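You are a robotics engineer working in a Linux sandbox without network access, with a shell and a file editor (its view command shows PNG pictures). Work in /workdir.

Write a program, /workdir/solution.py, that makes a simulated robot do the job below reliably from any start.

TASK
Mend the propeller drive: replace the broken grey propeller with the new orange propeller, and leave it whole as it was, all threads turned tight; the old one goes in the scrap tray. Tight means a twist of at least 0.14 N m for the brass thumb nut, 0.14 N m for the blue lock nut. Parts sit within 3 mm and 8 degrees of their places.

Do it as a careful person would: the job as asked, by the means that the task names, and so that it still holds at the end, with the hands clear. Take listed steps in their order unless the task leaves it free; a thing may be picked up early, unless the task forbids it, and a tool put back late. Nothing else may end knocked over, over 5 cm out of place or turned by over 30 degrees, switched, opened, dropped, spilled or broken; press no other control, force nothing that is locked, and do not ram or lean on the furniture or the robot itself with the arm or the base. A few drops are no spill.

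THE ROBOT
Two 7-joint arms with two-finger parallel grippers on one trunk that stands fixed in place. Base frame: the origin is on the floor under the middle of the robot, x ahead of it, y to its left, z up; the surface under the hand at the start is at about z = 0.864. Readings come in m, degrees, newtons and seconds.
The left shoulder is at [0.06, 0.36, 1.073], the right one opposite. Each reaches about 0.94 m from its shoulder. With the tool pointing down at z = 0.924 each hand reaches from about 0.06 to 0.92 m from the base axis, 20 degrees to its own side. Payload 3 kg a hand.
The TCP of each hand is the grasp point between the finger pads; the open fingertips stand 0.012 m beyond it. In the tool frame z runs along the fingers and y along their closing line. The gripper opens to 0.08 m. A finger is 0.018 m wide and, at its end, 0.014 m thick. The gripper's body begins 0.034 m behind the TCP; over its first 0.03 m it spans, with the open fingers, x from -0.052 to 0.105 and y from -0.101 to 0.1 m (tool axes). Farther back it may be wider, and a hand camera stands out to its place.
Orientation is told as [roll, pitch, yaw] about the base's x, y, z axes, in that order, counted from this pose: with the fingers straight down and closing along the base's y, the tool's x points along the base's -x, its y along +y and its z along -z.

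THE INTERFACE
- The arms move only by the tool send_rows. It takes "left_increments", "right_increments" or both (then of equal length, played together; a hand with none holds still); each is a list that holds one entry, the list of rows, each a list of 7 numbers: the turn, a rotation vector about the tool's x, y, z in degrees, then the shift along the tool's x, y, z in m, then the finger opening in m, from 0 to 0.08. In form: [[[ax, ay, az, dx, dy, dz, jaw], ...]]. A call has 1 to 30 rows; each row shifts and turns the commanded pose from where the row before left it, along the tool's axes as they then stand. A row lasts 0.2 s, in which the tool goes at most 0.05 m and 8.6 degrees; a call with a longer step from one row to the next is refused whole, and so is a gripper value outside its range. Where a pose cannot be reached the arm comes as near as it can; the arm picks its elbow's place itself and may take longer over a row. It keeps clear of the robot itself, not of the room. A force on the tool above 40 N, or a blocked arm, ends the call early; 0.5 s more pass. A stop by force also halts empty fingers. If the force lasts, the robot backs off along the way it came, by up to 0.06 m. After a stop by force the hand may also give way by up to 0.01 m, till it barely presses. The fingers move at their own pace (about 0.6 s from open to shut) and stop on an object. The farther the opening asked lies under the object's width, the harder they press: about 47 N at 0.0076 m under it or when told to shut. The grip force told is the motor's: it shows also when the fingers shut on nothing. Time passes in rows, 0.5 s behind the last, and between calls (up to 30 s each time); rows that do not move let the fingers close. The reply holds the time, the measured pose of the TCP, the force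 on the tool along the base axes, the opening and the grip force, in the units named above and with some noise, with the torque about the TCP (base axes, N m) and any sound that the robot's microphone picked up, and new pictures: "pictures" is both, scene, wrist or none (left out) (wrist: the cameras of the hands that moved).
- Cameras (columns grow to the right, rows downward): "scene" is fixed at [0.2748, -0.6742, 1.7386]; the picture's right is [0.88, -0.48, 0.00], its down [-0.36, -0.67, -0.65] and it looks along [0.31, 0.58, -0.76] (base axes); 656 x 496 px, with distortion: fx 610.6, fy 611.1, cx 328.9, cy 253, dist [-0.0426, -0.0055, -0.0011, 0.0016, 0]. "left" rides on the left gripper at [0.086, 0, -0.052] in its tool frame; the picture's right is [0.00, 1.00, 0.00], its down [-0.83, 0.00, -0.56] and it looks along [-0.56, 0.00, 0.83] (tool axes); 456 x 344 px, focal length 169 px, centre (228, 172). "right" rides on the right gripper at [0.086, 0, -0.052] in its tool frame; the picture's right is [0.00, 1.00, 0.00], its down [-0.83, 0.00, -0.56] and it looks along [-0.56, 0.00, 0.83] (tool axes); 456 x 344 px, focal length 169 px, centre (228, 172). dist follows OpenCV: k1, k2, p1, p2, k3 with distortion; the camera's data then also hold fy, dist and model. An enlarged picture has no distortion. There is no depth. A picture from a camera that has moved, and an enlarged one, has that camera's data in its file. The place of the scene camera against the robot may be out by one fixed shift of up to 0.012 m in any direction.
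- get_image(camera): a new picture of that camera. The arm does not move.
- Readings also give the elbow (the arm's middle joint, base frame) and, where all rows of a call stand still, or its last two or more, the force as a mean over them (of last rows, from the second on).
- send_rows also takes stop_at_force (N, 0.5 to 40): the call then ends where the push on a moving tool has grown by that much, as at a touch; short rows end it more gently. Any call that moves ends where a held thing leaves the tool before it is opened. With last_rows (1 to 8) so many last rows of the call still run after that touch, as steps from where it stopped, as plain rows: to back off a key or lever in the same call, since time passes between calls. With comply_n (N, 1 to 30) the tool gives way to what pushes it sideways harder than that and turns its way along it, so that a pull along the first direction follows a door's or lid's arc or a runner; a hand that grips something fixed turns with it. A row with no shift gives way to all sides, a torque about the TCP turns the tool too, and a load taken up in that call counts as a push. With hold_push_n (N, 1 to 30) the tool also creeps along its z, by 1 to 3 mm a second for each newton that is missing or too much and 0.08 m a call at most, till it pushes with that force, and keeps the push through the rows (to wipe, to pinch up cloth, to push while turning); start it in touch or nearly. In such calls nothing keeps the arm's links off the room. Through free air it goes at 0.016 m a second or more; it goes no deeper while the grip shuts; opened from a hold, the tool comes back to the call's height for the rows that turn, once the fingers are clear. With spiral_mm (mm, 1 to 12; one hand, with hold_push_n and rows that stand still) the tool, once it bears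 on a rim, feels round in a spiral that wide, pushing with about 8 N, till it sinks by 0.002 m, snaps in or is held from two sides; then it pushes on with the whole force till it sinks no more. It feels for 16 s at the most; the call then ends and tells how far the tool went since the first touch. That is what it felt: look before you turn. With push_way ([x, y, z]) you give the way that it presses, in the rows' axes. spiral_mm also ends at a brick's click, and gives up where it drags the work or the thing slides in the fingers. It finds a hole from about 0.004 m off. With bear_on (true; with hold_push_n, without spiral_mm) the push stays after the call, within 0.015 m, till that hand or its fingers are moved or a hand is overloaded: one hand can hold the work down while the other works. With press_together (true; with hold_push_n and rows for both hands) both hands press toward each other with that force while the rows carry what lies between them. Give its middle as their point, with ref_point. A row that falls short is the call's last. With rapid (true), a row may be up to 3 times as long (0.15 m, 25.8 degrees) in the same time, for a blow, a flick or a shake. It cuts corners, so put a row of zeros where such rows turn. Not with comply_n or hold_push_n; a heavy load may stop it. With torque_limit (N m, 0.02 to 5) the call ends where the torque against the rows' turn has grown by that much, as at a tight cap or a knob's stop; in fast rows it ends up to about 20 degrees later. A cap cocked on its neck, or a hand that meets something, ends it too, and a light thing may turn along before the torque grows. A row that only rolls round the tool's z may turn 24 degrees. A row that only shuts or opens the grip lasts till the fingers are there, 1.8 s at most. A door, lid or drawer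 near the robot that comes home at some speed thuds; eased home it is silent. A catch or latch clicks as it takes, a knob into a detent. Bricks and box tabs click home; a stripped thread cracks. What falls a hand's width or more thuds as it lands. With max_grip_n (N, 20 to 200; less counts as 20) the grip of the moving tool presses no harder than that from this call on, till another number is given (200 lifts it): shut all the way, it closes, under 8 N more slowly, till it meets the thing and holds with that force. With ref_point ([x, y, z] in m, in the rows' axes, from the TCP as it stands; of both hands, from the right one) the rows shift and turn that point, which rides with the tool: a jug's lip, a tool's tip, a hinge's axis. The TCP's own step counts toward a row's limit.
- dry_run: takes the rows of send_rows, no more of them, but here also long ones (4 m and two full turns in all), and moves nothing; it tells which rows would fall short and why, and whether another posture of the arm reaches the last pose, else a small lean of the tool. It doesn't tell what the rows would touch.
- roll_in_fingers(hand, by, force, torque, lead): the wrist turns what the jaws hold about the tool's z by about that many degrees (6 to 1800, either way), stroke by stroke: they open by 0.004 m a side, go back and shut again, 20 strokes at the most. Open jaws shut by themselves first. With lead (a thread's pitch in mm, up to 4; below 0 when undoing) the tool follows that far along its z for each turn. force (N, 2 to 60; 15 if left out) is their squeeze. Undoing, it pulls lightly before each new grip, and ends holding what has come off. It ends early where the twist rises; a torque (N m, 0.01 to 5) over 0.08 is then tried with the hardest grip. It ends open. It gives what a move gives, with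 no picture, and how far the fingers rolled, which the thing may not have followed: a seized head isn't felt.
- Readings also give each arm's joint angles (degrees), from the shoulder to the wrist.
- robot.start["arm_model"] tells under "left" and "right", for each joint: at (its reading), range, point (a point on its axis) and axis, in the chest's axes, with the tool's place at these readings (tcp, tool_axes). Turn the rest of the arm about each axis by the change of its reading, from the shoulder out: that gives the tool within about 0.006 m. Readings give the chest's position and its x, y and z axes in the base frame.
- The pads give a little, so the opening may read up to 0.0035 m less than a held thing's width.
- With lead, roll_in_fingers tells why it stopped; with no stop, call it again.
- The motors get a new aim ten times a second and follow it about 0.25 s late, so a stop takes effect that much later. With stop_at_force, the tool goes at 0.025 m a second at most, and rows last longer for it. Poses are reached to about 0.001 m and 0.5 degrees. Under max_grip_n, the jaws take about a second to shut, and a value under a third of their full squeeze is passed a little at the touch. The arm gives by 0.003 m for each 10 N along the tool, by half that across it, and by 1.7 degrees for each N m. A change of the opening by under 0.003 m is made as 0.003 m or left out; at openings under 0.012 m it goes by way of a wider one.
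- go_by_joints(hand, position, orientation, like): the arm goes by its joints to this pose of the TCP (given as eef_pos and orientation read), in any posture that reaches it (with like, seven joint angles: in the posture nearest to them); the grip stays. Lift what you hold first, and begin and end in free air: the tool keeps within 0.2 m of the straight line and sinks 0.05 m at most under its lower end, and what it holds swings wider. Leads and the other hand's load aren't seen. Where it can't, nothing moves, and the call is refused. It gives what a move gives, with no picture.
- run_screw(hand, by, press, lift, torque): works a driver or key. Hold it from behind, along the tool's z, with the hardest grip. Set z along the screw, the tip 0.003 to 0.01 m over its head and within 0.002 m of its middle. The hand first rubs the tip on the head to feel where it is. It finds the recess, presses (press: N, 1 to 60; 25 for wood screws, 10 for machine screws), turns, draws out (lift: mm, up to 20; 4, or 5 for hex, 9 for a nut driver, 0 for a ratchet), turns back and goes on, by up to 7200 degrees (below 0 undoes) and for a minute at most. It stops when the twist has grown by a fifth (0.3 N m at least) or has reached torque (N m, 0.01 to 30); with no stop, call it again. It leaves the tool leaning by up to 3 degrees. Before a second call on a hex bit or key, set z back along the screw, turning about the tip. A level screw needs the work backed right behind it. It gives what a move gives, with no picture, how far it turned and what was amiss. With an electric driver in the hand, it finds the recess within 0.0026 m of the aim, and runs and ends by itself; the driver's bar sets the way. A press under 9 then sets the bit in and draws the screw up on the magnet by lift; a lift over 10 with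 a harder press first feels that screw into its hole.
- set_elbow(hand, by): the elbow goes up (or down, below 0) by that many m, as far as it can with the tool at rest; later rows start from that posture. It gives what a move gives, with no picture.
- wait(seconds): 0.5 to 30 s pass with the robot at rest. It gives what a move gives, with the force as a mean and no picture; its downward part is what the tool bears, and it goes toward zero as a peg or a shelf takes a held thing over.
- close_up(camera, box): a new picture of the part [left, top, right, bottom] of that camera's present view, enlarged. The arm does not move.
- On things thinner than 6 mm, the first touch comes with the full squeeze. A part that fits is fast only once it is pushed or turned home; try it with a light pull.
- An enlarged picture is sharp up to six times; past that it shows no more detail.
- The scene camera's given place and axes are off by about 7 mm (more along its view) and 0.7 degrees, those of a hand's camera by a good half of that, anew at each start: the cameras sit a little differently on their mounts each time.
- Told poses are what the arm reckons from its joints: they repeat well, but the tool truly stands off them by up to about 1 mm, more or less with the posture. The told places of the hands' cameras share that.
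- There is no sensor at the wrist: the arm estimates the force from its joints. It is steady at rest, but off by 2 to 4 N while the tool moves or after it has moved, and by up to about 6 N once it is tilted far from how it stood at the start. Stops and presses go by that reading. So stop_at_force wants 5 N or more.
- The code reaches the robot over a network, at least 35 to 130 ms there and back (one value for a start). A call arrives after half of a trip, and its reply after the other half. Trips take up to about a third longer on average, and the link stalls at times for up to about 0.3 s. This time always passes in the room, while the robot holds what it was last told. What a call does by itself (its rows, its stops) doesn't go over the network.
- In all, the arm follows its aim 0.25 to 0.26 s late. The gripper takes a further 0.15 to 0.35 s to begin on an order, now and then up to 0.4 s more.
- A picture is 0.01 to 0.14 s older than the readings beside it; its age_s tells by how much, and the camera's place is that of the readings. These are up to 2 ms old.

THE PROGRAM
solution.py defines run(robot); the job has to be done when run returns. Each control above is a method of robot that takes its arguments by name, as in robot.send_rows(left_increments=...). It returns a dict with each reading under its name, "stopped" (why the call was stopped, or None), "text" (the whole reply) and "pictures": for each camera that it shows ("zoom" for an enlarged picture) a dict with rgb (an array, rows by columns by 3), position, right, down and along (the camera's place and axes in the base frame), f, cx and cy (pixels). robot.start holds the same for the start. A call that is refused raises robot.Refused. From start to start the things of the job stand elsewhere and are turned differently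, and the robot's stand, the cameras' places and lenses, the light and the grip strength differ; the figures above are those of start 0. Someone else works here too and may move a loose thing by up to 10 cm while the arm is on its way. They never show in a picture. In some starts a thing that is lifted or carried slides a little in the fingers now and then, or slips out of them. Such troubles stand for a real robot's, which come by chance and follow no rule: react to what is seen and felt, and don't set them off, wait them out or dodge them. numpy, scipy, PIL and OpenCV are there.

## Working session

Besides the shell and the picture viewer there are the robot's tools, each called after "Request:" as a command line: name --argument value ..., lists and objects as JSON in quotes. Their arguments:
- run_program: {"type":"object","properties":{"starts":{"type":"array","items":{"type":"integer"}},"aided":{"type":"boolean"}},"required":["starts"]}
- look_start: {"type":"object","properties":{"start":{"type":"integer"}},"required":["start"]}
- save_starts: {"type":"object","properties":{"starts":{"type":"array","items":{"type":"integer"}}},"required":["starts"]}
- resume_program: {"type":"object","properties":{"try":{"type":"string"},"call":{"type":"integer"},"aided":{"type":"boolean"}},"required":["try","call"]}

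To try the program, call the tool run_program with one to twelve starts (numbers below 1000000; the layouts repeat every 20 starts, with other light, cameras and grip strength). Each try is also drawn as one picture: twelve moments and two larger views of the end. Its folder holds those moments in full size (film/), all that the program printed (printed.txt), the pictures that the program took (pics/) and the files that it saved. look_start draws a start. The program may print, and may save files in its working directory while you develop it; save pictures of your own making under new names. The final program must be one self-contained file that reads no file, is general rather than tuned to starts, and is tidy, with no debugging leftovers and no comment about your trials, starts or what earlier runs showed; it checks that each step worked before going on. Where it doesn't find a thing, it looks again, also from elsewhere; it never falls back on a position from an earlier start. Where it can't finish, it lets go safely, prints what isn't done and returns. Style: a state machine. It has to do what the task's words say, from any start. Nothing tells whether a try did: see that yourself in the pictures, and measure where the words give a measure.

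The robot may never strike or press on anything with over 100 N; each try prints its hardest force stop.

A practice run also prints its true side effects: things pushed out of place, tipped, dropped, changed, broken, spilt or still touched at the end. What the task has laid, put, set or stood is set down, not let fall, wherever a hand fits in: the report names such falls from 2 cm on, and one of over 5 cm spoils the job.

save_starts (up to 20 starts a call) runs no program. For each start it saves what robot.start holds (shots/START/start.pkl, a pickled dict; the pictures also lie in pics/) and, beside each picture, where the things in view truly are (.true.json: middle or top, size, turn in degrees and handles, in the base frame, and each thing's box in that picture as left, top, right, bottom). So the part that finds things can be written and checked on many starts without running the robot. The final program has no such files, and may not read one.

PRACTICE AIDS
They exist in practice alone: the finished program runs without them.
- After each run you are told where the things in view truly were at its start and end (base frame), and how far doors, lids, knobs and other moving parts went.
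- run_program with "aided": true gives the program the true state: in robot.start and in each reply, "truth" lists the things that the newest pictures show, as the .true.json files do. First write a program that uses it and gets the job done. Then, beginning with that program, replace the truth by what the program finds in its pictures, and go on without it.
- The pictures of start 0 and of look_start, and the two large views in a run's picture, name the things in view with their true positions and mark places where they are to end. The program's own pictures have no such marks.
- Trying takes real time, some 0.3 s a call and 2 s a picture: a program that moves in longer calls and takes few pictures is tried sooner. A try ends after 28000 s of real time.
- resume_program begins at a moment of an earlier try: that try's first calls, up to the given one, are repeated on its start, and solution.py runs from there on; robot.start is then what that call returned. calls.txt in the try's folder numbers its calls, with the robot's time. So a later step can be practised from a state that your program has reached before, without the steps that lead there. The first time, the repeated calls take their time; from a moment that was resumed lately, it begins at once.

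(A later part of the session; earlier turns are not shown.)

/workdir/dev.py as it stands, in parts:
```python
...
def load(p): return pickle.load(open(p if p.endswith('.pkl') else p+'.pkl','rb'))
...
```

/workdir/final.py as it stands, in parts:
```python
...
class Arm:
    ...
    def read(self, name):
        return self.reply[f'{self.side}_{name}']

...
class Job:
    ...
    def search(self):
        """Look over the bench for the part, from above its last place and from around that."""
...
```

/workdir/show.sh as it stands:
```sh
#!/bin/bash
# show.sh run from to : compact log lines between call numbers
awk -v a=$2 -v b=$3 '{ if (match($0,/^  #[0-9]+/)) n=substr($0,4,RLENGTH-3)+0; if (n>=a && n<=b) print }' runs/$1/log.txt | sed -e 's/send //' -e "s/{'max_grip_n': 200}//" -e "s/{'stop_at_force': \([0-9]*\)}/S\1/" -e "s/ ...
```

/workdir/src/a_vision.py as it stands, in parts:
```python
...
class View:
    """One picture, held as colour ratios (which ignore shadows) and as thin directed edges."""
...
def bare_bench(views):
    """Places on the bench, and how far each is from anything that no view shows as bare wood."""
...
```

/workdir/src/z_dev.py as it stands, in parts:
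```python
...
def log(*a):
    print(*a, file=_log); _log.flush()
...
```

```bash
cd /workdir && sed -i 's/| cut -c1/| sed -e "s# J[-0-9]*\/[-0-9\/]*\/\\([-0-9]*\\) # J\\1 #" | cut -c1/' show.sh; ./show.sh 023_start24 27 37 170; echo ......; ./show.sh 023_start24 248 280 170 | grep -E "TRUE|STATE|LOC|INJ|heard|TOUCH"; echo .....; ./show.sh 023_start24 428 464 170
```

```text
#27 t40 l n5 p[0.6759,0.019,1.0782] o[-0.2,0.1,-90.8] F[-1.2,-0.6,0.9] w0.0540 g44 J-55  
TRUE cone [0.676,0.02,1.074] -90.0 0
STATE park spinner cone call 27
POSTURE [0.66  0.66  0.904] [-90.   0.] room 0.107
#28 t45 l n20 p[0.6596,0.6601,0.9256] o[0.0,0.1,-90.1] F[-0.9,0.5,-0.3] w0.0000 g0 J-113  ['row 20: the held thing left the tool']
TRUE cone [0.662,0.612,0.901] -91.0 0
SETBACK the spinner cone slipped out of the fingers
STATE recover spinner cone call 28
#29 t46 l n1 p[0.6597,0.6602,0.9258] o[0.0,0.1,-90.2] F[-0.9,0.6,-1.0] w0.0802 g0 J-113  
#30 t48 l n6 p[0.6597,0.6591,1.082] o[-0.1,0.1,-90.2] F[-0.2,-0.7,-1.3] w0.0802 g0 J-114  
#31 t48 r n1 p[0.5003,-0.3401,1.2236] o[0.1,0.1,0.1] F[-1.1,1.4,-1.4] w0.0802 g0 J4  
#32 t50 l n3 p[0.6596,0.6593,1.1445] o[0.0,0.1,-90.2] F[-1.0,0.1,0.0] w0.0802 g0 J-115  
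#33 t51 l n4 p[0.6595,0.6594,1.1445] o[0.0,0.1,0.6] F[-0.3,-0.1,-0.1] w0.0802 g0 J-26  
#34 t52 l n1 p[0.6597,0.6596,1.1445] o[0.0,0.2,0.0] F[-0.6,-0.1,-0.1] w0.0802 g0 J-27  
#35 close_up left p008_recover_spinner
LOCATE CONE_SHAPE [0.6643 0.6114 0.864 ] ang 0.0 col 0.90 edge 0.79
#36 close_up left p009_recover_spinner
LOCATE CONE_SHAPE [0.6639 0.6119 0.8647] ang 0.0 col 0.89 edge 0.94
STATE pick_up spinner cone call 36
#37 t54 l n4 p[0.6641,0.6108,0.9695] o[0.1,0.1,0.0] F[-1.3,-0.9,0.9] w0.0802 g0 J-22  
......
TRUE old [0.675,0.039,1.044] -90.0 0
STATE scrap old propeller call 248
INJECTED DROP old propeller
#249 t396 l n11 p[0.6498,0.3178,0.9115] o[0.1,0.2,-90.5] F[-0.8,0.1,0.1] w0.0365 g0 J-84  ['heard: thud']
TRUE old [0.648,0.338,0.874] -90.0 0
STATE recover old propeller call 250
LOCATE OLD_SHAPE [0.5249 0.1639 0.864 ] ang 91.0 col 0.97 edge 0.03
LOCATE OLD_SHAPE [0.6503 0.3198 0.868 ] ang 89.5 col 0.00 edge 0.62
STATE pick_up old propeller call 258
LOCATE TRAY_SHAPE [0.6474 0.3611 0.864 ] ang 89.1 col 0.97 edge 0.62
LOCATE OLD_SHAPE [0.6466 0.3202 0.8728] ang 89.9 col 0.00 edge 0.66
LOCATE OLD_SHAPE [0.648  0.3195 0.8694] ang 89.6 col 0.00 edge 0.72
TRUE old [0.648,0.339,0.899] -90.0 0
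STATE scrap old propeller call 271
TRUE old [0.647,0.38,0.896] -91.0 1
#273 t430 l n18 p[0.6478,0.3617,0.8871] o[0.0,0.1,-91.1] F[-0.9,0.0,-0.2] w0.0281 g43 J-88 S5 ['row 13: TOUCH']
TRUE old [0.648,0.381,0.874] -91.0 1
#274 t431 l n7 p[0.6479,0.3615,0.887] o[0.0,0.1,-91.1] F[-0.2,0.4,-0.3] w0.0281 g43 J-88 S5 ['row 3: TOUCH']
TRUE old [0.648,0.38,0.874] -91.0 1
TRUE old [0.648,0.38,0.874] -91.0 0
LOCATE TRAY_SHAPE [0.6463 0.3622 0.864 ] ang 89.3 col 0.97 edge 0.63
STATE next_step old propeller call 280
.....
#428 t712 l n4 p[0.7681,0.4515,0.9021] o[-0.1,0.3,-90.4] F[-1.2,0.2,-0.3] w0.0228 g44 J-92  
TRUE blue [0.767,0.451,0.894] 52.0 1
STATE mount blue lock nut call 428
POSTURE [0.675 0.02  1.052] [-91.   0.] room 0.021
INJECTED DROP blue lock nut
#429 t716 l n15 p[0.6761,0.02,1.0515] o[-0.2,0.2,-90.3] F[-1.1,-0.6,-2.1] w0.0308 g0 J-55  
TRUE blue [0.821,0.054,0.876] 68.0 90
#430 t718 l n1 p[0.6761,0.02,1.0514] o[-0.2,0.2,-90.3] F[-1.4,-0.5,-2.2] w0.0000 g33 J-55  
TRUE blue [0.888,0.223,0.876] -112.0 90
SETBACK the blue lock nut slipped out of the fingers
STATE recover blue lock nut call 430
#431 t719 l n1 p[0.6761,0.0201,1.0514] o[-0.2,0.2,-90.3] F[-1.4,-0.6,-2.1] w0.0399 g0 J-55  
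TRUE blue [0.908,0.273,0.876] 71.0 90
#432 t720 l n2 p[0.6761,0.0202,1.082] o[-0.1,0.2,-90.3] F[-0.6,1.3,-1.8] w0.0399 g0 J-56  
#433 t720 r n1 p[0.4996,-0.3401,1.2242] o[0.0,-0.1,-0.1] F[-0.9,2.4,-1.3] w0.0437 g0 J13  
#434 t722 l n1 p[0.6762,0.0204,1.0815] o[-0.2,0.2,-90.3] F[-0.4,1.9,-1.8] w0.0160 g0 J-56  
#435 t722 l n1 p[0.6762,0.0203,1.0816] o[-0.2,0.2,-90.3] F[-0.6,1.5,-1.9] w0.0160 g0 J-56  
#436 t729 l n30 p[0.6769,0.0198,1.0251] o[-0.2,0.2,-90.3] F[-0.6,-0.6,0.5] w0.0160 g0 J-55 S5 
#437 t730 l n2 p[0.6765,0.0201,1.0207] o[-0.2,0.2,-90.3] F[0.0,-0.1,-0.7] w0.0160 g0 J-55 S5 
TOP blue lock nut 1.0087 seated 1.0169 shaft [0.6753 0.0198 0.976 ]
#438 t732 l n5 p[0.6764,0.0207,1.1438] o[-0.2,0.2,-90.3] F[-2.3,0.4,0.0] w0.0160 g0 J-56  
#439 t733 l n4 p[0.6771,0.0203,1.1443] o[-0.1,0.2,0.6] F[0.0,0.1,-0.6] w0.0802 g0 J32  
#440 t734 l n1 p[0.6767,0.0201,1.1442] o[0.0,0.2,0.0] F[-0.6,0.6,-1.4] w0.0802 g0 J31  
#441 close_up left p032_recover_blue
LOCATE ring[0.8 1.9] [ 0.6984 -0.0057  0.864 ] ang 0.0 col 0.45 edge 0.30
#442 t736 l n8 p[0.6763,0.02,1.1444] o[-0.2,0.0,179.4] F[-3.0,0.5,0.8] w0.0802 g0 J-143  
#443 t737 l n1 p[0.6764,0.0201,1.1442] o[-0.2,0.0,179.9] F[-2.4,0.7,-0.5] w0.0802 g0 J-143  
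#444 close_up left p033_recover_blue
LOCATE ring[0.8 1.9] [ 0.649  -0.0077  0.864 ] ang 0.0 col 0.42 edge 0.30
#445 t738 l n5 p[0.6764,0.0201,1.144] o[-0.2,0.2,-59.5] F[-2.5,0.2,-0.5] w0.0802 g0 J-27  
#446 t740 l n4 p[0.6758,0.1698,1.1443] o[-0.2,0.1,-60.1] F[-1.0,0.3,-0.3] w0.0802 g0 J-41  
#447 close_up left p034_recover_blue
LOCATE ring[0.8 1.9] [0.6856 0.2247 0.864 ] ang 0.0 col 0.16 edge 0.27
#448 close_up left p035_recover_blue
LOCATE ring[0.8 1.9] [0.6862 0.225  0.868 ] ang 0.0 col 0.00 edge 0.28
#449 close_up left p036_recover_blue
LOCATE ring[0.8 1.9] [0.6845 0.2255 0.868 ] ang 0.0 col 0.00 edge 0.36
LYING [0.6733 0.2152 0.868 ] ang 270.5 col 0.00 edge 0.39 -> False False
#450 t743 l n3 p[0.6756,0.1699,1.1444] o[0.2,0.0,0.4] F[-0.8,-0.6,-0.4] w0.0802 g0 J19  
#451 t745 l n6 p[0.4997,0.3398,1.2242] o[0.1,-0.2,-0.1] F[-1.6,0.8,0.8] w0.0802 g0 J3  
#452 t746 r n3 p[0.4996,-0.3404,1.2247] o[0.0,0.0,60.4] F[-0.7,1.4,-1.3] w0.0794 g0 J-43  
#453 t748 r n6 p[0.6754,-0.1304,1.145] o[0.0,0.2,60.0] F[-0.7,0.3,0.0] w0.0794 g0 J-47  
#454 close_up right p037_recover_blue
LOCATE ring[0.8 1.9] [ 0.7991 -0.2208  0.864 ] ang 0.0 col 0.40 edge 0.28
#455 t750 r n3 p[0.6756,-0.1307,1.145] o[-0.1,-0.1,-0.3] F[-1.2,1.4,-2.3] w0.0794 g0 J11  
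#456 t752 r n6 p[0.5005,-0.3392,1.2243] o[0.0,-0.1,-0.1] F[-1.0,0.8,-2.5] w0.0794 g0 J21  
#457 t755 go_b r n0 p[0.4996,-0.3399,1.2245] o[0.1,-0.2,0.0] F[0.0,1.3,0.0] w0.0794 g0 J6 {'hand': 'right','position': [0.5,-0.34,1.224],'orientation': [0,0,0],'like': [1
#458 t756 l n5 p[0.6754,0.3201,1.1448] o[0.2,0.1,0.0] F[-1.8,0.4,0.9] w0.0802 g0 J4  
#459 close_up left p038_recover_blue
LOCATE ring[0.8 1.9] [0.5259 0.4841 0.864 ] ang 0.0 col 0.32 edge 0.11
#460 close_up left p039_recover_blue
LOCATE ring[0.8 1.9] [0.6472 0.2844 0.868 ] ang 0.0 col 0.00 edge 0.24
#461 close_up left p040_recover_blue
LOCATE ring[0.8 1.9] [0.6635 0.282  0.868 ] ang 0.0 col -0.00 edge 0.18
LYING [0.651 0.284 0.868] ang 170.5 col 0.00 edge 0.30 -> False False
#462 t760 l n5 p[0.5005,0.34,1.2232] o[0.2,-0.2,-0.1] F[-1.9,1.8,-0.1] w0.0802 g0 J3  
#463 t763 r n5 p[0.6749,-0.2809,1.1437] o[0.0,0.1,0.0] F[-0.6,3.0,-1.4] w0.0794 g0 J6  
#464 close_up right p041_recover_blue
LOCATE ring[0.8 1.9] [ 0.8206 -0.1788  0.864 ] ang 0.0 col 0.40 edge 0.25
SETBACK the blue lock nut is nowhere in sight
STATE recover blue lock nut call 464
```

```bash
cd /workdir && n=$(grep -n "SETBACK the fingers missed the washer" runs/023_start20/log.txt | cut -d: -f1); sed -n "$((n-22)),$((n+16))p" runs/023_start20/log.txt | cut -c1-170; echo; n=$(grep -n "SETBACK the fingers missed the blue" runs/023_start22/log.txt | cut -d: -f1); sed -n "$((n-16)),$((n+12))p" runs/023_start22/log.txt | cut -c1-250
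```

```text
  #283 t460 send l n4 p[0.6759, 0.0194, 1.0158] o[-0.2, 0.0, -90.5] F[-2.0, 1.6, 2.1] w0.0163 g0 J22/31/9/83/-5/66/-59  
  #284 t462 send l n12 p[0.6757, 0.0199, 0.9996] o[-0.2, 0.0, -90.5] F[-2.3, 0.6, 4.2] w0.0163 g0 J22/32/9/85/-5/64/-59 {'stop_at_force': 5} ['stopped in row 11 (left han
  #285 t464 send l n4 p[0.6757, 0.0198, 0.9996] o[0.0, 0.0, -90.5] F[-2.2, 0.1, 2.7] w0.0163 g0 J22/32/9/85/-5/64/-59 {'stop_at_force': 5} ['stopped in row 3 (left hand):
     TOP new propeller 0.9876 seated None shaft [0.6749 0.0196 0.976 ]
STATE next_step new propeller call 285
STATE pick_up washer call 285
  #286 t465 send l n3 p[0.6756, 0.0201, 1.0807] o[-0.1, 0.0, -90.5] F[-2.4, 2.4, 1.1] w0.0163 g0 J22/29/10/77/-5/75/-59  
  #287 t466 send l n4 p[0.6748, 0.0198, 1.0808] o[0.0, 0.1, 0.3] F[-2.0, -0.3, -1.1] w0.0433 g0 J31/28/-2/77/1/75/29  
  #288 t469 send l n6 p[0.7659, 0.2862, 1.0804] o[-0.1, 0.0, 0.0] F[-1.8, 2.5, 1.2] w0.0433 g0 J12/30/-8/75/4/75/4  
  #289 t471 send l n3 p[0.7655, 0.2877, 0.9685] o[-0.1, 0.0, 0.0] F[-1.6, 1.1, 0.0] w0.0433 g0 J11/34/-7/85/5/61/3  
  #290 close_up left p021_pick_up_washer
     LOCATE ring[0.25 0.7 ] [0.7655 0.288  0.864 ] ang 0.0 col 0.82 edge 0.80
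     POSTURE [0.766 0.288 0.877] [-91.   0.] room 0.027
  #291 t472 send l n1 p[0.7655, 0.2876, 0.9684] o[-0.1, 0.0, -0.5] F[-1.0, 1.4, 1.3] w0.0473 g0 J11/34/-7/85/4/61/3  
  #292 t474 send l n7 p[0.7651, 0.2878, 0.9369] o[-0.1, 0.0, -0.5] F[-1.0, 1.8, 4.9] w0.0473 g0 J13/36/-9/86/6/58/2 {'stop_at_force': 5} 
  #293 t477 send l n12 p[0.766, 0.2878, 0.8767] o[-0.1, 0.0, -0.5] F[-1.8, 1.0, 2.6] w0.0473 g0 J12/41/-8/87/7/52/2 {'stop_at_force': 5} 
        TRUE washer [0.815, 0.233, 0.866] -90.0 0
  #294 t480 send l n1 p[0.7661, 0.288, 0.8769] o[-0.1, 0.0, -0.5] F[-1.4, 1.5, 1.7] w0.0000 g3 J12/41/-8/87/7/52/2 {'max_grip_n': 20} 
  #295 t482 send l n1 p[0.7661, 0.288, 0.8769] o[-0.1, 0.0, -0.5] F[-1.5, 1.4, 1.9] w0.0433 g0 J12/41/-8/87/7/52/2  
  #296 t483 send l n4 p[0.7658, 0.2877, 0.877] o[0.0, -0.2, -90.7] F[-1.1, 2.4, 2.4] w0.0433 g0 J-2/41/9/88/-7/52/-81  
  #297 t485 send l n1 p[0.7659, 0.2875, 0.8772] o[0.0, -0.3, -90.6] F[-1.8, 1.7, 0.8] w0.0000 g32 J-1/41/9/88/-7/52/-81 {'max_grip_n': 200} 
  #298 t486 send l n1 p[0.7659, 0.2875, 0.8771] o[0.0, -0.3, -90.6] F[-1.6, 1.7, 0.8] w0.0425 g0 J-1/41/9/88/-7/52/-81  
SETBACK the fingers missed the washer
STATE recover washer call 298
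  #299 t487 send l n1 p[0.7659, 0.2875, 0.8771] o[0.0, -0.3, -90.6] F[-1.5, 1.5, 1.0] w0.0425 g0 J-1/41/9/88/-7/52/-81  
  #300 t489 send l n7 p[0.7658, 0.2879, 1.0808] o[0.0, -0.3, -90.7] F[-2.3, 2.0, -0.4] w0.0425 g0 J-2/30/11/75/-5/75/-82  
  #301 t489 send r n1 p[0.4993, -0.3404, 1.2241] o[0.0, -0.2, 0.2] F[0.2, 0.3, 0.1] w0.0435 g0 J-5/-22/6/119/2/83/0  
  #302 t490 send l n3 p[0.7659, 0.2878, 1.1427] o[0.0, -0.3, -90.7] F[-1.4, 1.8, 2.9] w0.0425 g0 J-2/31/11/65/-5/85/-82  
  #303 t492 send l n4 p[0.7658, 0.288, 1.1429] o[0.0, 0.0, 0.6] F[-2.0, 0.6, 0.7] w0.0801 g0 J7/30/-2/65/1/85/6  
  #304 t494 send l n2 p[0.7006, 0.2875, 1.1434] o[0.0, 0.0, 0.1] F[-0.7, 4.2, 0.4] w0.0801 g0 J8/16/-1/88/0/77/6  
  #305 close_up left p022_recover_washer
     LOCATE ring[0.25 0.7 ] [0.8154 0.2338 0.864 ] ang 0.0 col 0.99 edge 0.70
  #306 close_up left p023_recover_washer
     LOCATE ring[0.25 0.7 ] [0.8153 0.2339 0.864 ] ang 0.0 col 0.99 edge 0.85
STATE pick_up washer call 306
  #307 t496 send l n3 p[0.8136, 0.2345, 1.0811] o[0.0, 0.0, 0.1] F[-1.7, 0.8, 0.0] w0.0430 g0 J10/47/-0/46/0/87/10  
  #308 t498 send l n3 p[0.8155, 0.2335, 0.9689] o[0.0, 0.0, 0.1] F[-2.0, 1.4, 2.3] w0.0430 g0 J10/47/-0/62/0/70/10  
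  #309 close_up left p024_pick_up_washer
     LOCATE ring[0.25 0.7 ] [0.8152 0.2325 0.864 ] ang 0.0 col 0.76 edge 0.82

  #434 t747 send l n14 p[0.6746, 0.0199, 1.0186] o[0.0, 0.0, 142.0] F[-1.0, -0.1, 0.4] w0.0231 g35 J-1/36/39/83/-24/69/-176  
        TRUE blue [0.675, 0.02, 1.012] 118.0 0
  #435 t748 send l n1 p[0.6746, 0.0199, 1.0187] o[0.0, 0.0, 142.0] F[-0.9, -0.2, 0.4] w0.0320 g0 J-1/36/39/83/-24/69/-176  
  #436 t751 send l n12 p[0.6752, 0.02, 1.0192] o[-0.1, 0.0, 70.4] F[0.0, -0.7, -0.5] w0.0320 g0 J33/30/-5/84/3/66/98  
  #437 t752 send l n1 p[0.6749, 0.0197, 1.0184] o[0.0, 0.0, 70.2] F[0.1, -0.3, 0.2] w0.0224 g35 J33/30/-5/84/3/66/98 {'max_grip_n': 200} 
  #438 t756 send l n14 p[0.6753, 0.0197, 1.0172] o[0.1, 0.2, 141.9] F[-0.7, -0.5, 0.7] w0.0224 g35 J-1/36/39/83/-24/69/-176  
        TRUE blue [0.675, 0.02, 1.011] -171.0 0
  #439 t757 send l n1 p[0.6753, 0.0197, 1.0173] o[0.2, 0.2, 141.9] F[-0.5, -0.4, 0.7] w0.0317 g0 J-1/36/39/83/-24/69/-176  
  #440 t760 send l n12 p[0.6749, 0.0198, 1.0171] o[-0.1, 0.0, 70.8] F[1.1, -0.6, 0.4] w0.0317 g0 J33/30/-6/84/3/66/98  
  #441 t761 send l n1 p[0.6753, 0.0202, 1.0173] o[-0.1, 0.0, 69.9] F[0.3, -1.2, 1.2] w0.0231 g35 J33/30/-6/84/3/66/97 {'max_grip_n': 200} 
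  #442 t764 send l n14 p[0.6751, 0.0197, 1.0167] o[0.0, -0.2, 142.4] F[-0.7, 1.1, 2.5] w0.0228 g34 J-0/36/39/83/-24/70/-176  
        TRUE blue [0.675, 0.02, 1.01] 43.0 0
  #443 t766 send l n1 p[0.6749, 0.0199, 1.0158] o[0.1, -0.2, 141.9] F[0.1, -0.4, 1.1] w0.0317 g0 J-0/36/39/83/-24/69/-176  
  #444 t769 send l n12 p[0.6751, 0.0194, 1.0158] o[-0.1, 0.1, 70.5] F[0.0, 0.3, -0.2] w0.0317 g0 J33/30/-6/84/3/66/98  
  #445 t770 send l n1 p[0.6751, 0.0202, 1.016] o[0.0, 0.1, 70.0] F[0.1, -0.2, -0.7] w0.0251 g35 J33/30/-6/84/3/66/97 {'max_grip_n': 200} 
  #446 t771 send l n1 p[0.6751, 0.0202, 1.0161] o[0.0, 0.1, 70.0] F[0.5, -0.6, -0.8] w0.0393 g0 J33/30/-6/84/3/66/97  
SETBACK the fingers missed the blue lock nut
STATE recover blue lock nut call 446
  #447 t772 send l n1 p[0.6751, 0.0202, 1.0161] o[0.0, 0.1, 70.0] F[0.5, -0.6, -0.7] w0.0393 g0 J33/30/-6/84/3/66/97  
  #448 t773 send l n3 p[0.675, 0.0199, 1.0793] o[0.0, 0.1, 70.0] F[-0.6, -0.6, -0.6] w0.0393 g0 J33/28/-6/78/3/74/97  
  #449 t774 send r n1 p[0.4994, -0.3406, 1.2244] o[0.1, -0.2, 0.1] F[1.4, -0.2, 1.7] w0.0436 g0 J28/-24/-21/119/-8/83/10  
  #450 t776 send l n7 p[0.6748, 0.0203, 1.0799] o[-0.2, 0.0, -90.6] F[0.0, 0.8, 0.3] w0.0162 g0 J16/30/17/77/-9/75/-57  
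  #451 t777 send l n1 p[0.6747, 0.0201, 1.0799] o[-0.3, -0.1, -90.1] F[-0.5, 0.7, 0.3] w0.0162 g0 J16/29/17/77/-8/75/-57  
  #452 t778 send l n1 p[0.6747, 0.0201, 1.0799] o[-0.3, -0.1, -90.1] F[-0.5, 0.7, 0.3] w0.0162 g0 J16/29/17/77/-8/75/-57  
  #453 t784 send l n30 p[0.6754, 0.0204, 1.0279] o[-0.2, 0.0, -90.1] F[-0.2, -0.4, 2.3] w0.0162 g0 J16/31/17/82/-9/68/-56 {'stop_at_force': 5} ['stopped in row 30 (left hand): TOUCH']
  #454 t786 send l n5 p[0.6752, 0.0205, 1.0279] o[-0.1, 0.0, -90.1] F[-0.4, 0.2, 2.7] w0.0162 g0 J16/31/17/83/-9/68/-56 {'stop_at_force': 5} ['stopped in row 4 (left hand): TOUCH']
     TOP blue lock nut 1.0159 seated 1.0159 shaft [0.6751 0.02   0.976 ]
STATE seat blue lock nut call 454
  #455 t786 send l n1 p[0.6752, 0.0205, 1.0279] o[-0.1, -0.1, -90.1] F[-0.2, 0.2, 2.1] w0.0162 g0 J16/31/17/83/-9/68/-56  
```

```bash
cd /workdir && ./show.sh 023_start24 526 536 150 | tail -14; echo ...; ./show.sh 023_start24 684 712 200
```

```text
#529 t856 go_b r n0 p[0.5004,-0.34,1.2235] o[-0.3,-0.1,0.1] F[0.1,1.1,-0.6] w0.0794 g0 J6 {'hand': 'right','position': [0.5,-0.34,1.224],'orientation'
#530 t858 l n5 p[0.6749,0.3206,1.1442] o[-0.1,0.0,0.0] F[-2.2,0.2,-0.3] w0.0802 g0 J5  
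#531 close_up left p058_recover_blue
LOCATE ring[0.8 1.9] [0.5278 0.4735 0.864 ] ang 0.0 col 0.34 edge 0.14
#532 close_up left p059_recover_blue
LOCATE ring[0.8 1.9] [0.5361 0.4723 0.864 ] ang 0.0 col 0.12 edge 0.21
LYING [0.5441 0.4856 0.864 ] ang 196.2 col -0.04 edge 0.67 -> True True
STATE pick_up blue lock nut call 532
#533 t863 l n5 p[0.544,0.4853,1.0823] o[0.0,0.0,0.0] F[-1.9,-0.4,-0.6] w0.0399 g0 J-15  
#534 t864 l n3 p[0.5442,0.4855,0.9681] o[0.0,0.0,0.0] F[-0.9,0.9,-0.6] w0.0399 g0 J-15  
#535 close_up left p060_pick_up_blue
LOCATE ring[0.8 1.9] [0.5514 0.4997 0.864 ] ang 0.0 col 0.02 edge 0.06
LYING [0.5512 0.5036 0.864 ] ang 7.6 col 0.04 edge 0.11 -> False True
#536 t869 l n6 p[0.5438,0.4851,1.144] o[0.0,0.0,0.0] F[-0.1,-0.3,-1.8] w0.0399 g0 J-15  
...
#684 t1038 l n5 p[0.6399,0.6358,1.1437] o[-0.1,-0.2,60.5] F[-1.4,0.0,-0.3] w0.0802 g0 J25  
#685 t1040 l n7 p[0.6404,0.3363,1.1441] o[0.1,0.0,60.2] F[-1.0,-0.3,-1.0] w0.0802 g0 J61  
#686 close_up left p138_recover_blue
LOCATE ring[0.8 1.9] [0.6072 0.2257 0.864 ] ang 0.0 col 0.16 edge 0.32
#687 close_up left p139_recover_blue
LOCATE ring[0.8 1.9] [0.6468 0.284  0.868 ] ang 0.0 col 0.00 edge 0.22
#688 close_up left p140_recover_blue
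LOCATE ring[0.8 1.9] [0.6466 0.2842 0.868 ] ang 0.0 col 0.00 edge 0.23
LYING [0.6414 0.2903 0.868 ] ang 1.9 col 0.00 edge 0.36 -> False True
#689 t1043 l n3 p[0.6402,0.3357,1.1441] o[0.0,0.2,-0.5] F[-2.0,-0.1,-1.2] w0.0802 g0 J0  
#690 t1045 l n8 p[0.64,0.6996,1.1438] o[-0.1,0.2,-0.1] F[-1.4,-0.9,-1.1] w0.0802 g0 J-42  
#691 close_up left p141_recover_blue
LOCATE ring[0.8 1.9] [0.5221 0.7619 0.864 ] ang 0.0 col 0.32 edge 0.11
#692 close_up left p142_recover_blue
LOCATE ring[0.8 1.9] [0.5255 0.7579 0.864 ] ang 0.0 col 0.37 edge 0.10
LYING [0.5302 0.7662 0.864 ] ang 179.0 col 0.36 edge 0.46 -> True True
STATE pick_up blue lock nut call 692
#693 t1049 l n3 p[0.5296,0.7658,1.0827] o[0.0,0.0,-0.1] F[-1.6,-0.8,-0.5] w0.0399 g0 J-51  
#694 t1050 l n3 p[0.5301,0.7667,0.9692] o[0.1,0.2,0.0] F[-2.0,0.6,0.9] w0.0399 g0 J-56  
#695 close_up left p143_pick_up_blue
LOCATE ring[0.8 1.9] [0.515  0.7624 0.864 ] ang 0.0 col 0.35 edge 0.21
LYING [0.5082 0.7577 0.864 ] ang 257.4 col 0.43 edge 0.41 -> True True
#696 t1054 l n1 p[0.5079,0.7571,0.9693] o[0.1,0.1,0.0] F[-0.5,-1.0,-0.3] w0.0399 g0 J-56  
#697 close_up left p144_pick_up_blue
LOCATE ring[0.8 1.9] [0.5142 0.7629 0.864 ] ang 0.0 col 0.30 edge 0.20
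LYING [0.4965 0.7577 0.864 ] ang 265.3 col 0.43 edge 0.51 -> True True
POSTURE [0.497 0.758 0.88 ] [-95.  40.] room 0.041
#698 t1058 l n4 p[0.508,0.7572,1.0833] o[0.1,0.1,0.0] F[-1.9,1.1,-0.2] w0.0399 g0 J-50  
#699 t1059 l n4 p[0.5079,0.7572,1.083] o[-0.2,0.1,-95.2] F[-2.0,-1.0,-1.0] w0.0441 g0 J-142  
#700 t1061 l n6 p[0.4934,0.7194,1.0836] o[0.4,40.3,-94.5] F[-1.7,0.2,0.1] w0.0441 g0 J-89  
#701 t1067 l n30 p[0.4935,0.7189,0.9339] o[0.3,40.1,-94.5] F[-1.5,0.3,0.4] w0.0441 g0 J-69 S5 
#702 t1068 l n2 p[0.4935,0.7185,0.9239] o[0.3,40.1,-94.5] F[-1.4,0.6,-0.2] w0.0441 g0 J-67 S5 
#703 t1072 l n12 p[0.4967,0.7568,0.8796] o[0.3,40.1,-94.5] F[-1.4,-0.4,0.0] w0.0441 g0 J-64 S5 ['row 12: TOUCH']
#704 t1072 l n1 p[0.4969,0.7567,0.8796] o[0.4,40.1,-94.4] F[-1.9,-0.1,2.5] w0.0441 g0 J-64 S5 
#705 t1074 l n1 p[0.4963,0.7564,0.8788] o[-0.3,40.0,-94.9] F[-0.5,0.4,0.8] w0.0000 g34 J-65  
#706 t1075 l n1 p[0.4828,0.7574,0.8795] o[-1.7,39.8,-95.6] F[-35.3,-7.4,7.1] w0.0361 g0 J-65  
SETBACK the fingers missed the blue lock nut
STATE give_up blue lock nut call 706
STATE clear blue lock nut call 706
#707 t1077 l n8 p[0.4965,0.7559,1.1021] o[-0.2,0.3,-94.6] F[-0.7,-0.1,-0.2] w0.0399 g0 J-138  
#708 t1078 l n4 p[0.4963,0.7568,1.1019] o[0.0,-0.2,0.3] F[-1.6,0.0,-0.2] w0.0399 g0 J-44  
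#709 t1082 l n10 p[0.4995,0.3397,1.2222] o[0.0,-0.2,0.0] F[-1.3,-2.0,-0.5] w0.0399 g0 J1  
#710 t1083 r n1 p[0.4994,-0.3401,1.2243] o[0.3,0.2,-0.1] F[-1.4,1.8,-1.9] w0.0794 g0 J6  
lens [array([ 5.1, 0.8,-5.5]),array([-3.3, 3.3, 1.6])]
```

```bash
cd /workdir && python3 - <<'E'
import glob,re,collections,numpy as np
d=collections.defaultdict(list)
for f in glob.glob('runs/019*/log.txt')+glob.glob('runs/02[0-3]*/log.txt'):
    last=''
    for l in open(f):
        m=re.search(r'close_up \w+ p\d+_(\w+)',l)
        if m: last=m.group(1)
        m=re.search(r'LOCATE (ring\[.*?\]|\w+) .*col (\S+) edge (\S+)',l)
        if m and last.startswith(('park','pick_up')) and not ('start24' in f and last=='pick_up_blue'): d[m.group(1)].append((float(m.group(2)),float(m.group(3))))
for k,v in d.items():
    v=np.array(v); print(k,len(v),'col',np.percentile(v[:,0],[0,10,50,100]),'edge',np.percentile(v[:,1],[0,10,50,100]))
E
cat > t5.py <<'E'
import pickle,glob,sys,cv2,numpy as np
exec(open('src/a_vision.py').read())
ims=[]
for r in sys.argv[1:]:
    views=[View(pickle.load(open(f,'rb'))['pic']) for f in sorted(glob.glob(f'runs/{r}/p00[12]_survey.pkl'))]
    places,bare=bare_bench(views)
    b=bare.reshape(150,450)[::-1,::-1]
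    im=cv2.applyColorMap(np.clip(b*3000,0,255).astype(np.uint8),cv2.COLORMAP_JET); im[b==0]=0
    ims.append(cv2.resize(im,None,fx=1.5,fy=1.5,interpolation=0))
cv2.imwrite('v.png',np.vstack([np.hstack(ims[i:i+2]) for i in range(0,len(ims),2)]))
E
python3 t5.py 023_start2{0,1,2,3,4,5}
```

```text
CONE_SHAPE 18 col [0.53  0.664 0.71  0.91 ] edge [0.26  0.849 0.915 0.97 ]
ring[0.8 1.9] 14 col [0.98  0.983 0.99  1.01 ] edge [0.75  0.793 0.84  0.91 ]
ring[-0.05 -0.75] 41 col [0.67 0.69 0.94 0.98] edge [0.55 0.61 0.68 0.79]
ring[0.25 0.7 ] 17 col [0.76 0.82 0.89 0.93] edge [0.74 0.74 0.81 0.85]
TRAY_SHAPE 14 col [0.94  0.946 0.97  0.97 ] edge [0.61  0.63  0.635 0.67 ]
NEW_SHAPE 16 col [0.46  0.48  0.595 0.85 ] edge [0.61  0.615 0.67  0.71 ]
OLD_SHAPE 4 col [0.   0.   0.26 0.95] edge [0.66  0.678 0.74  0.79 ]
```

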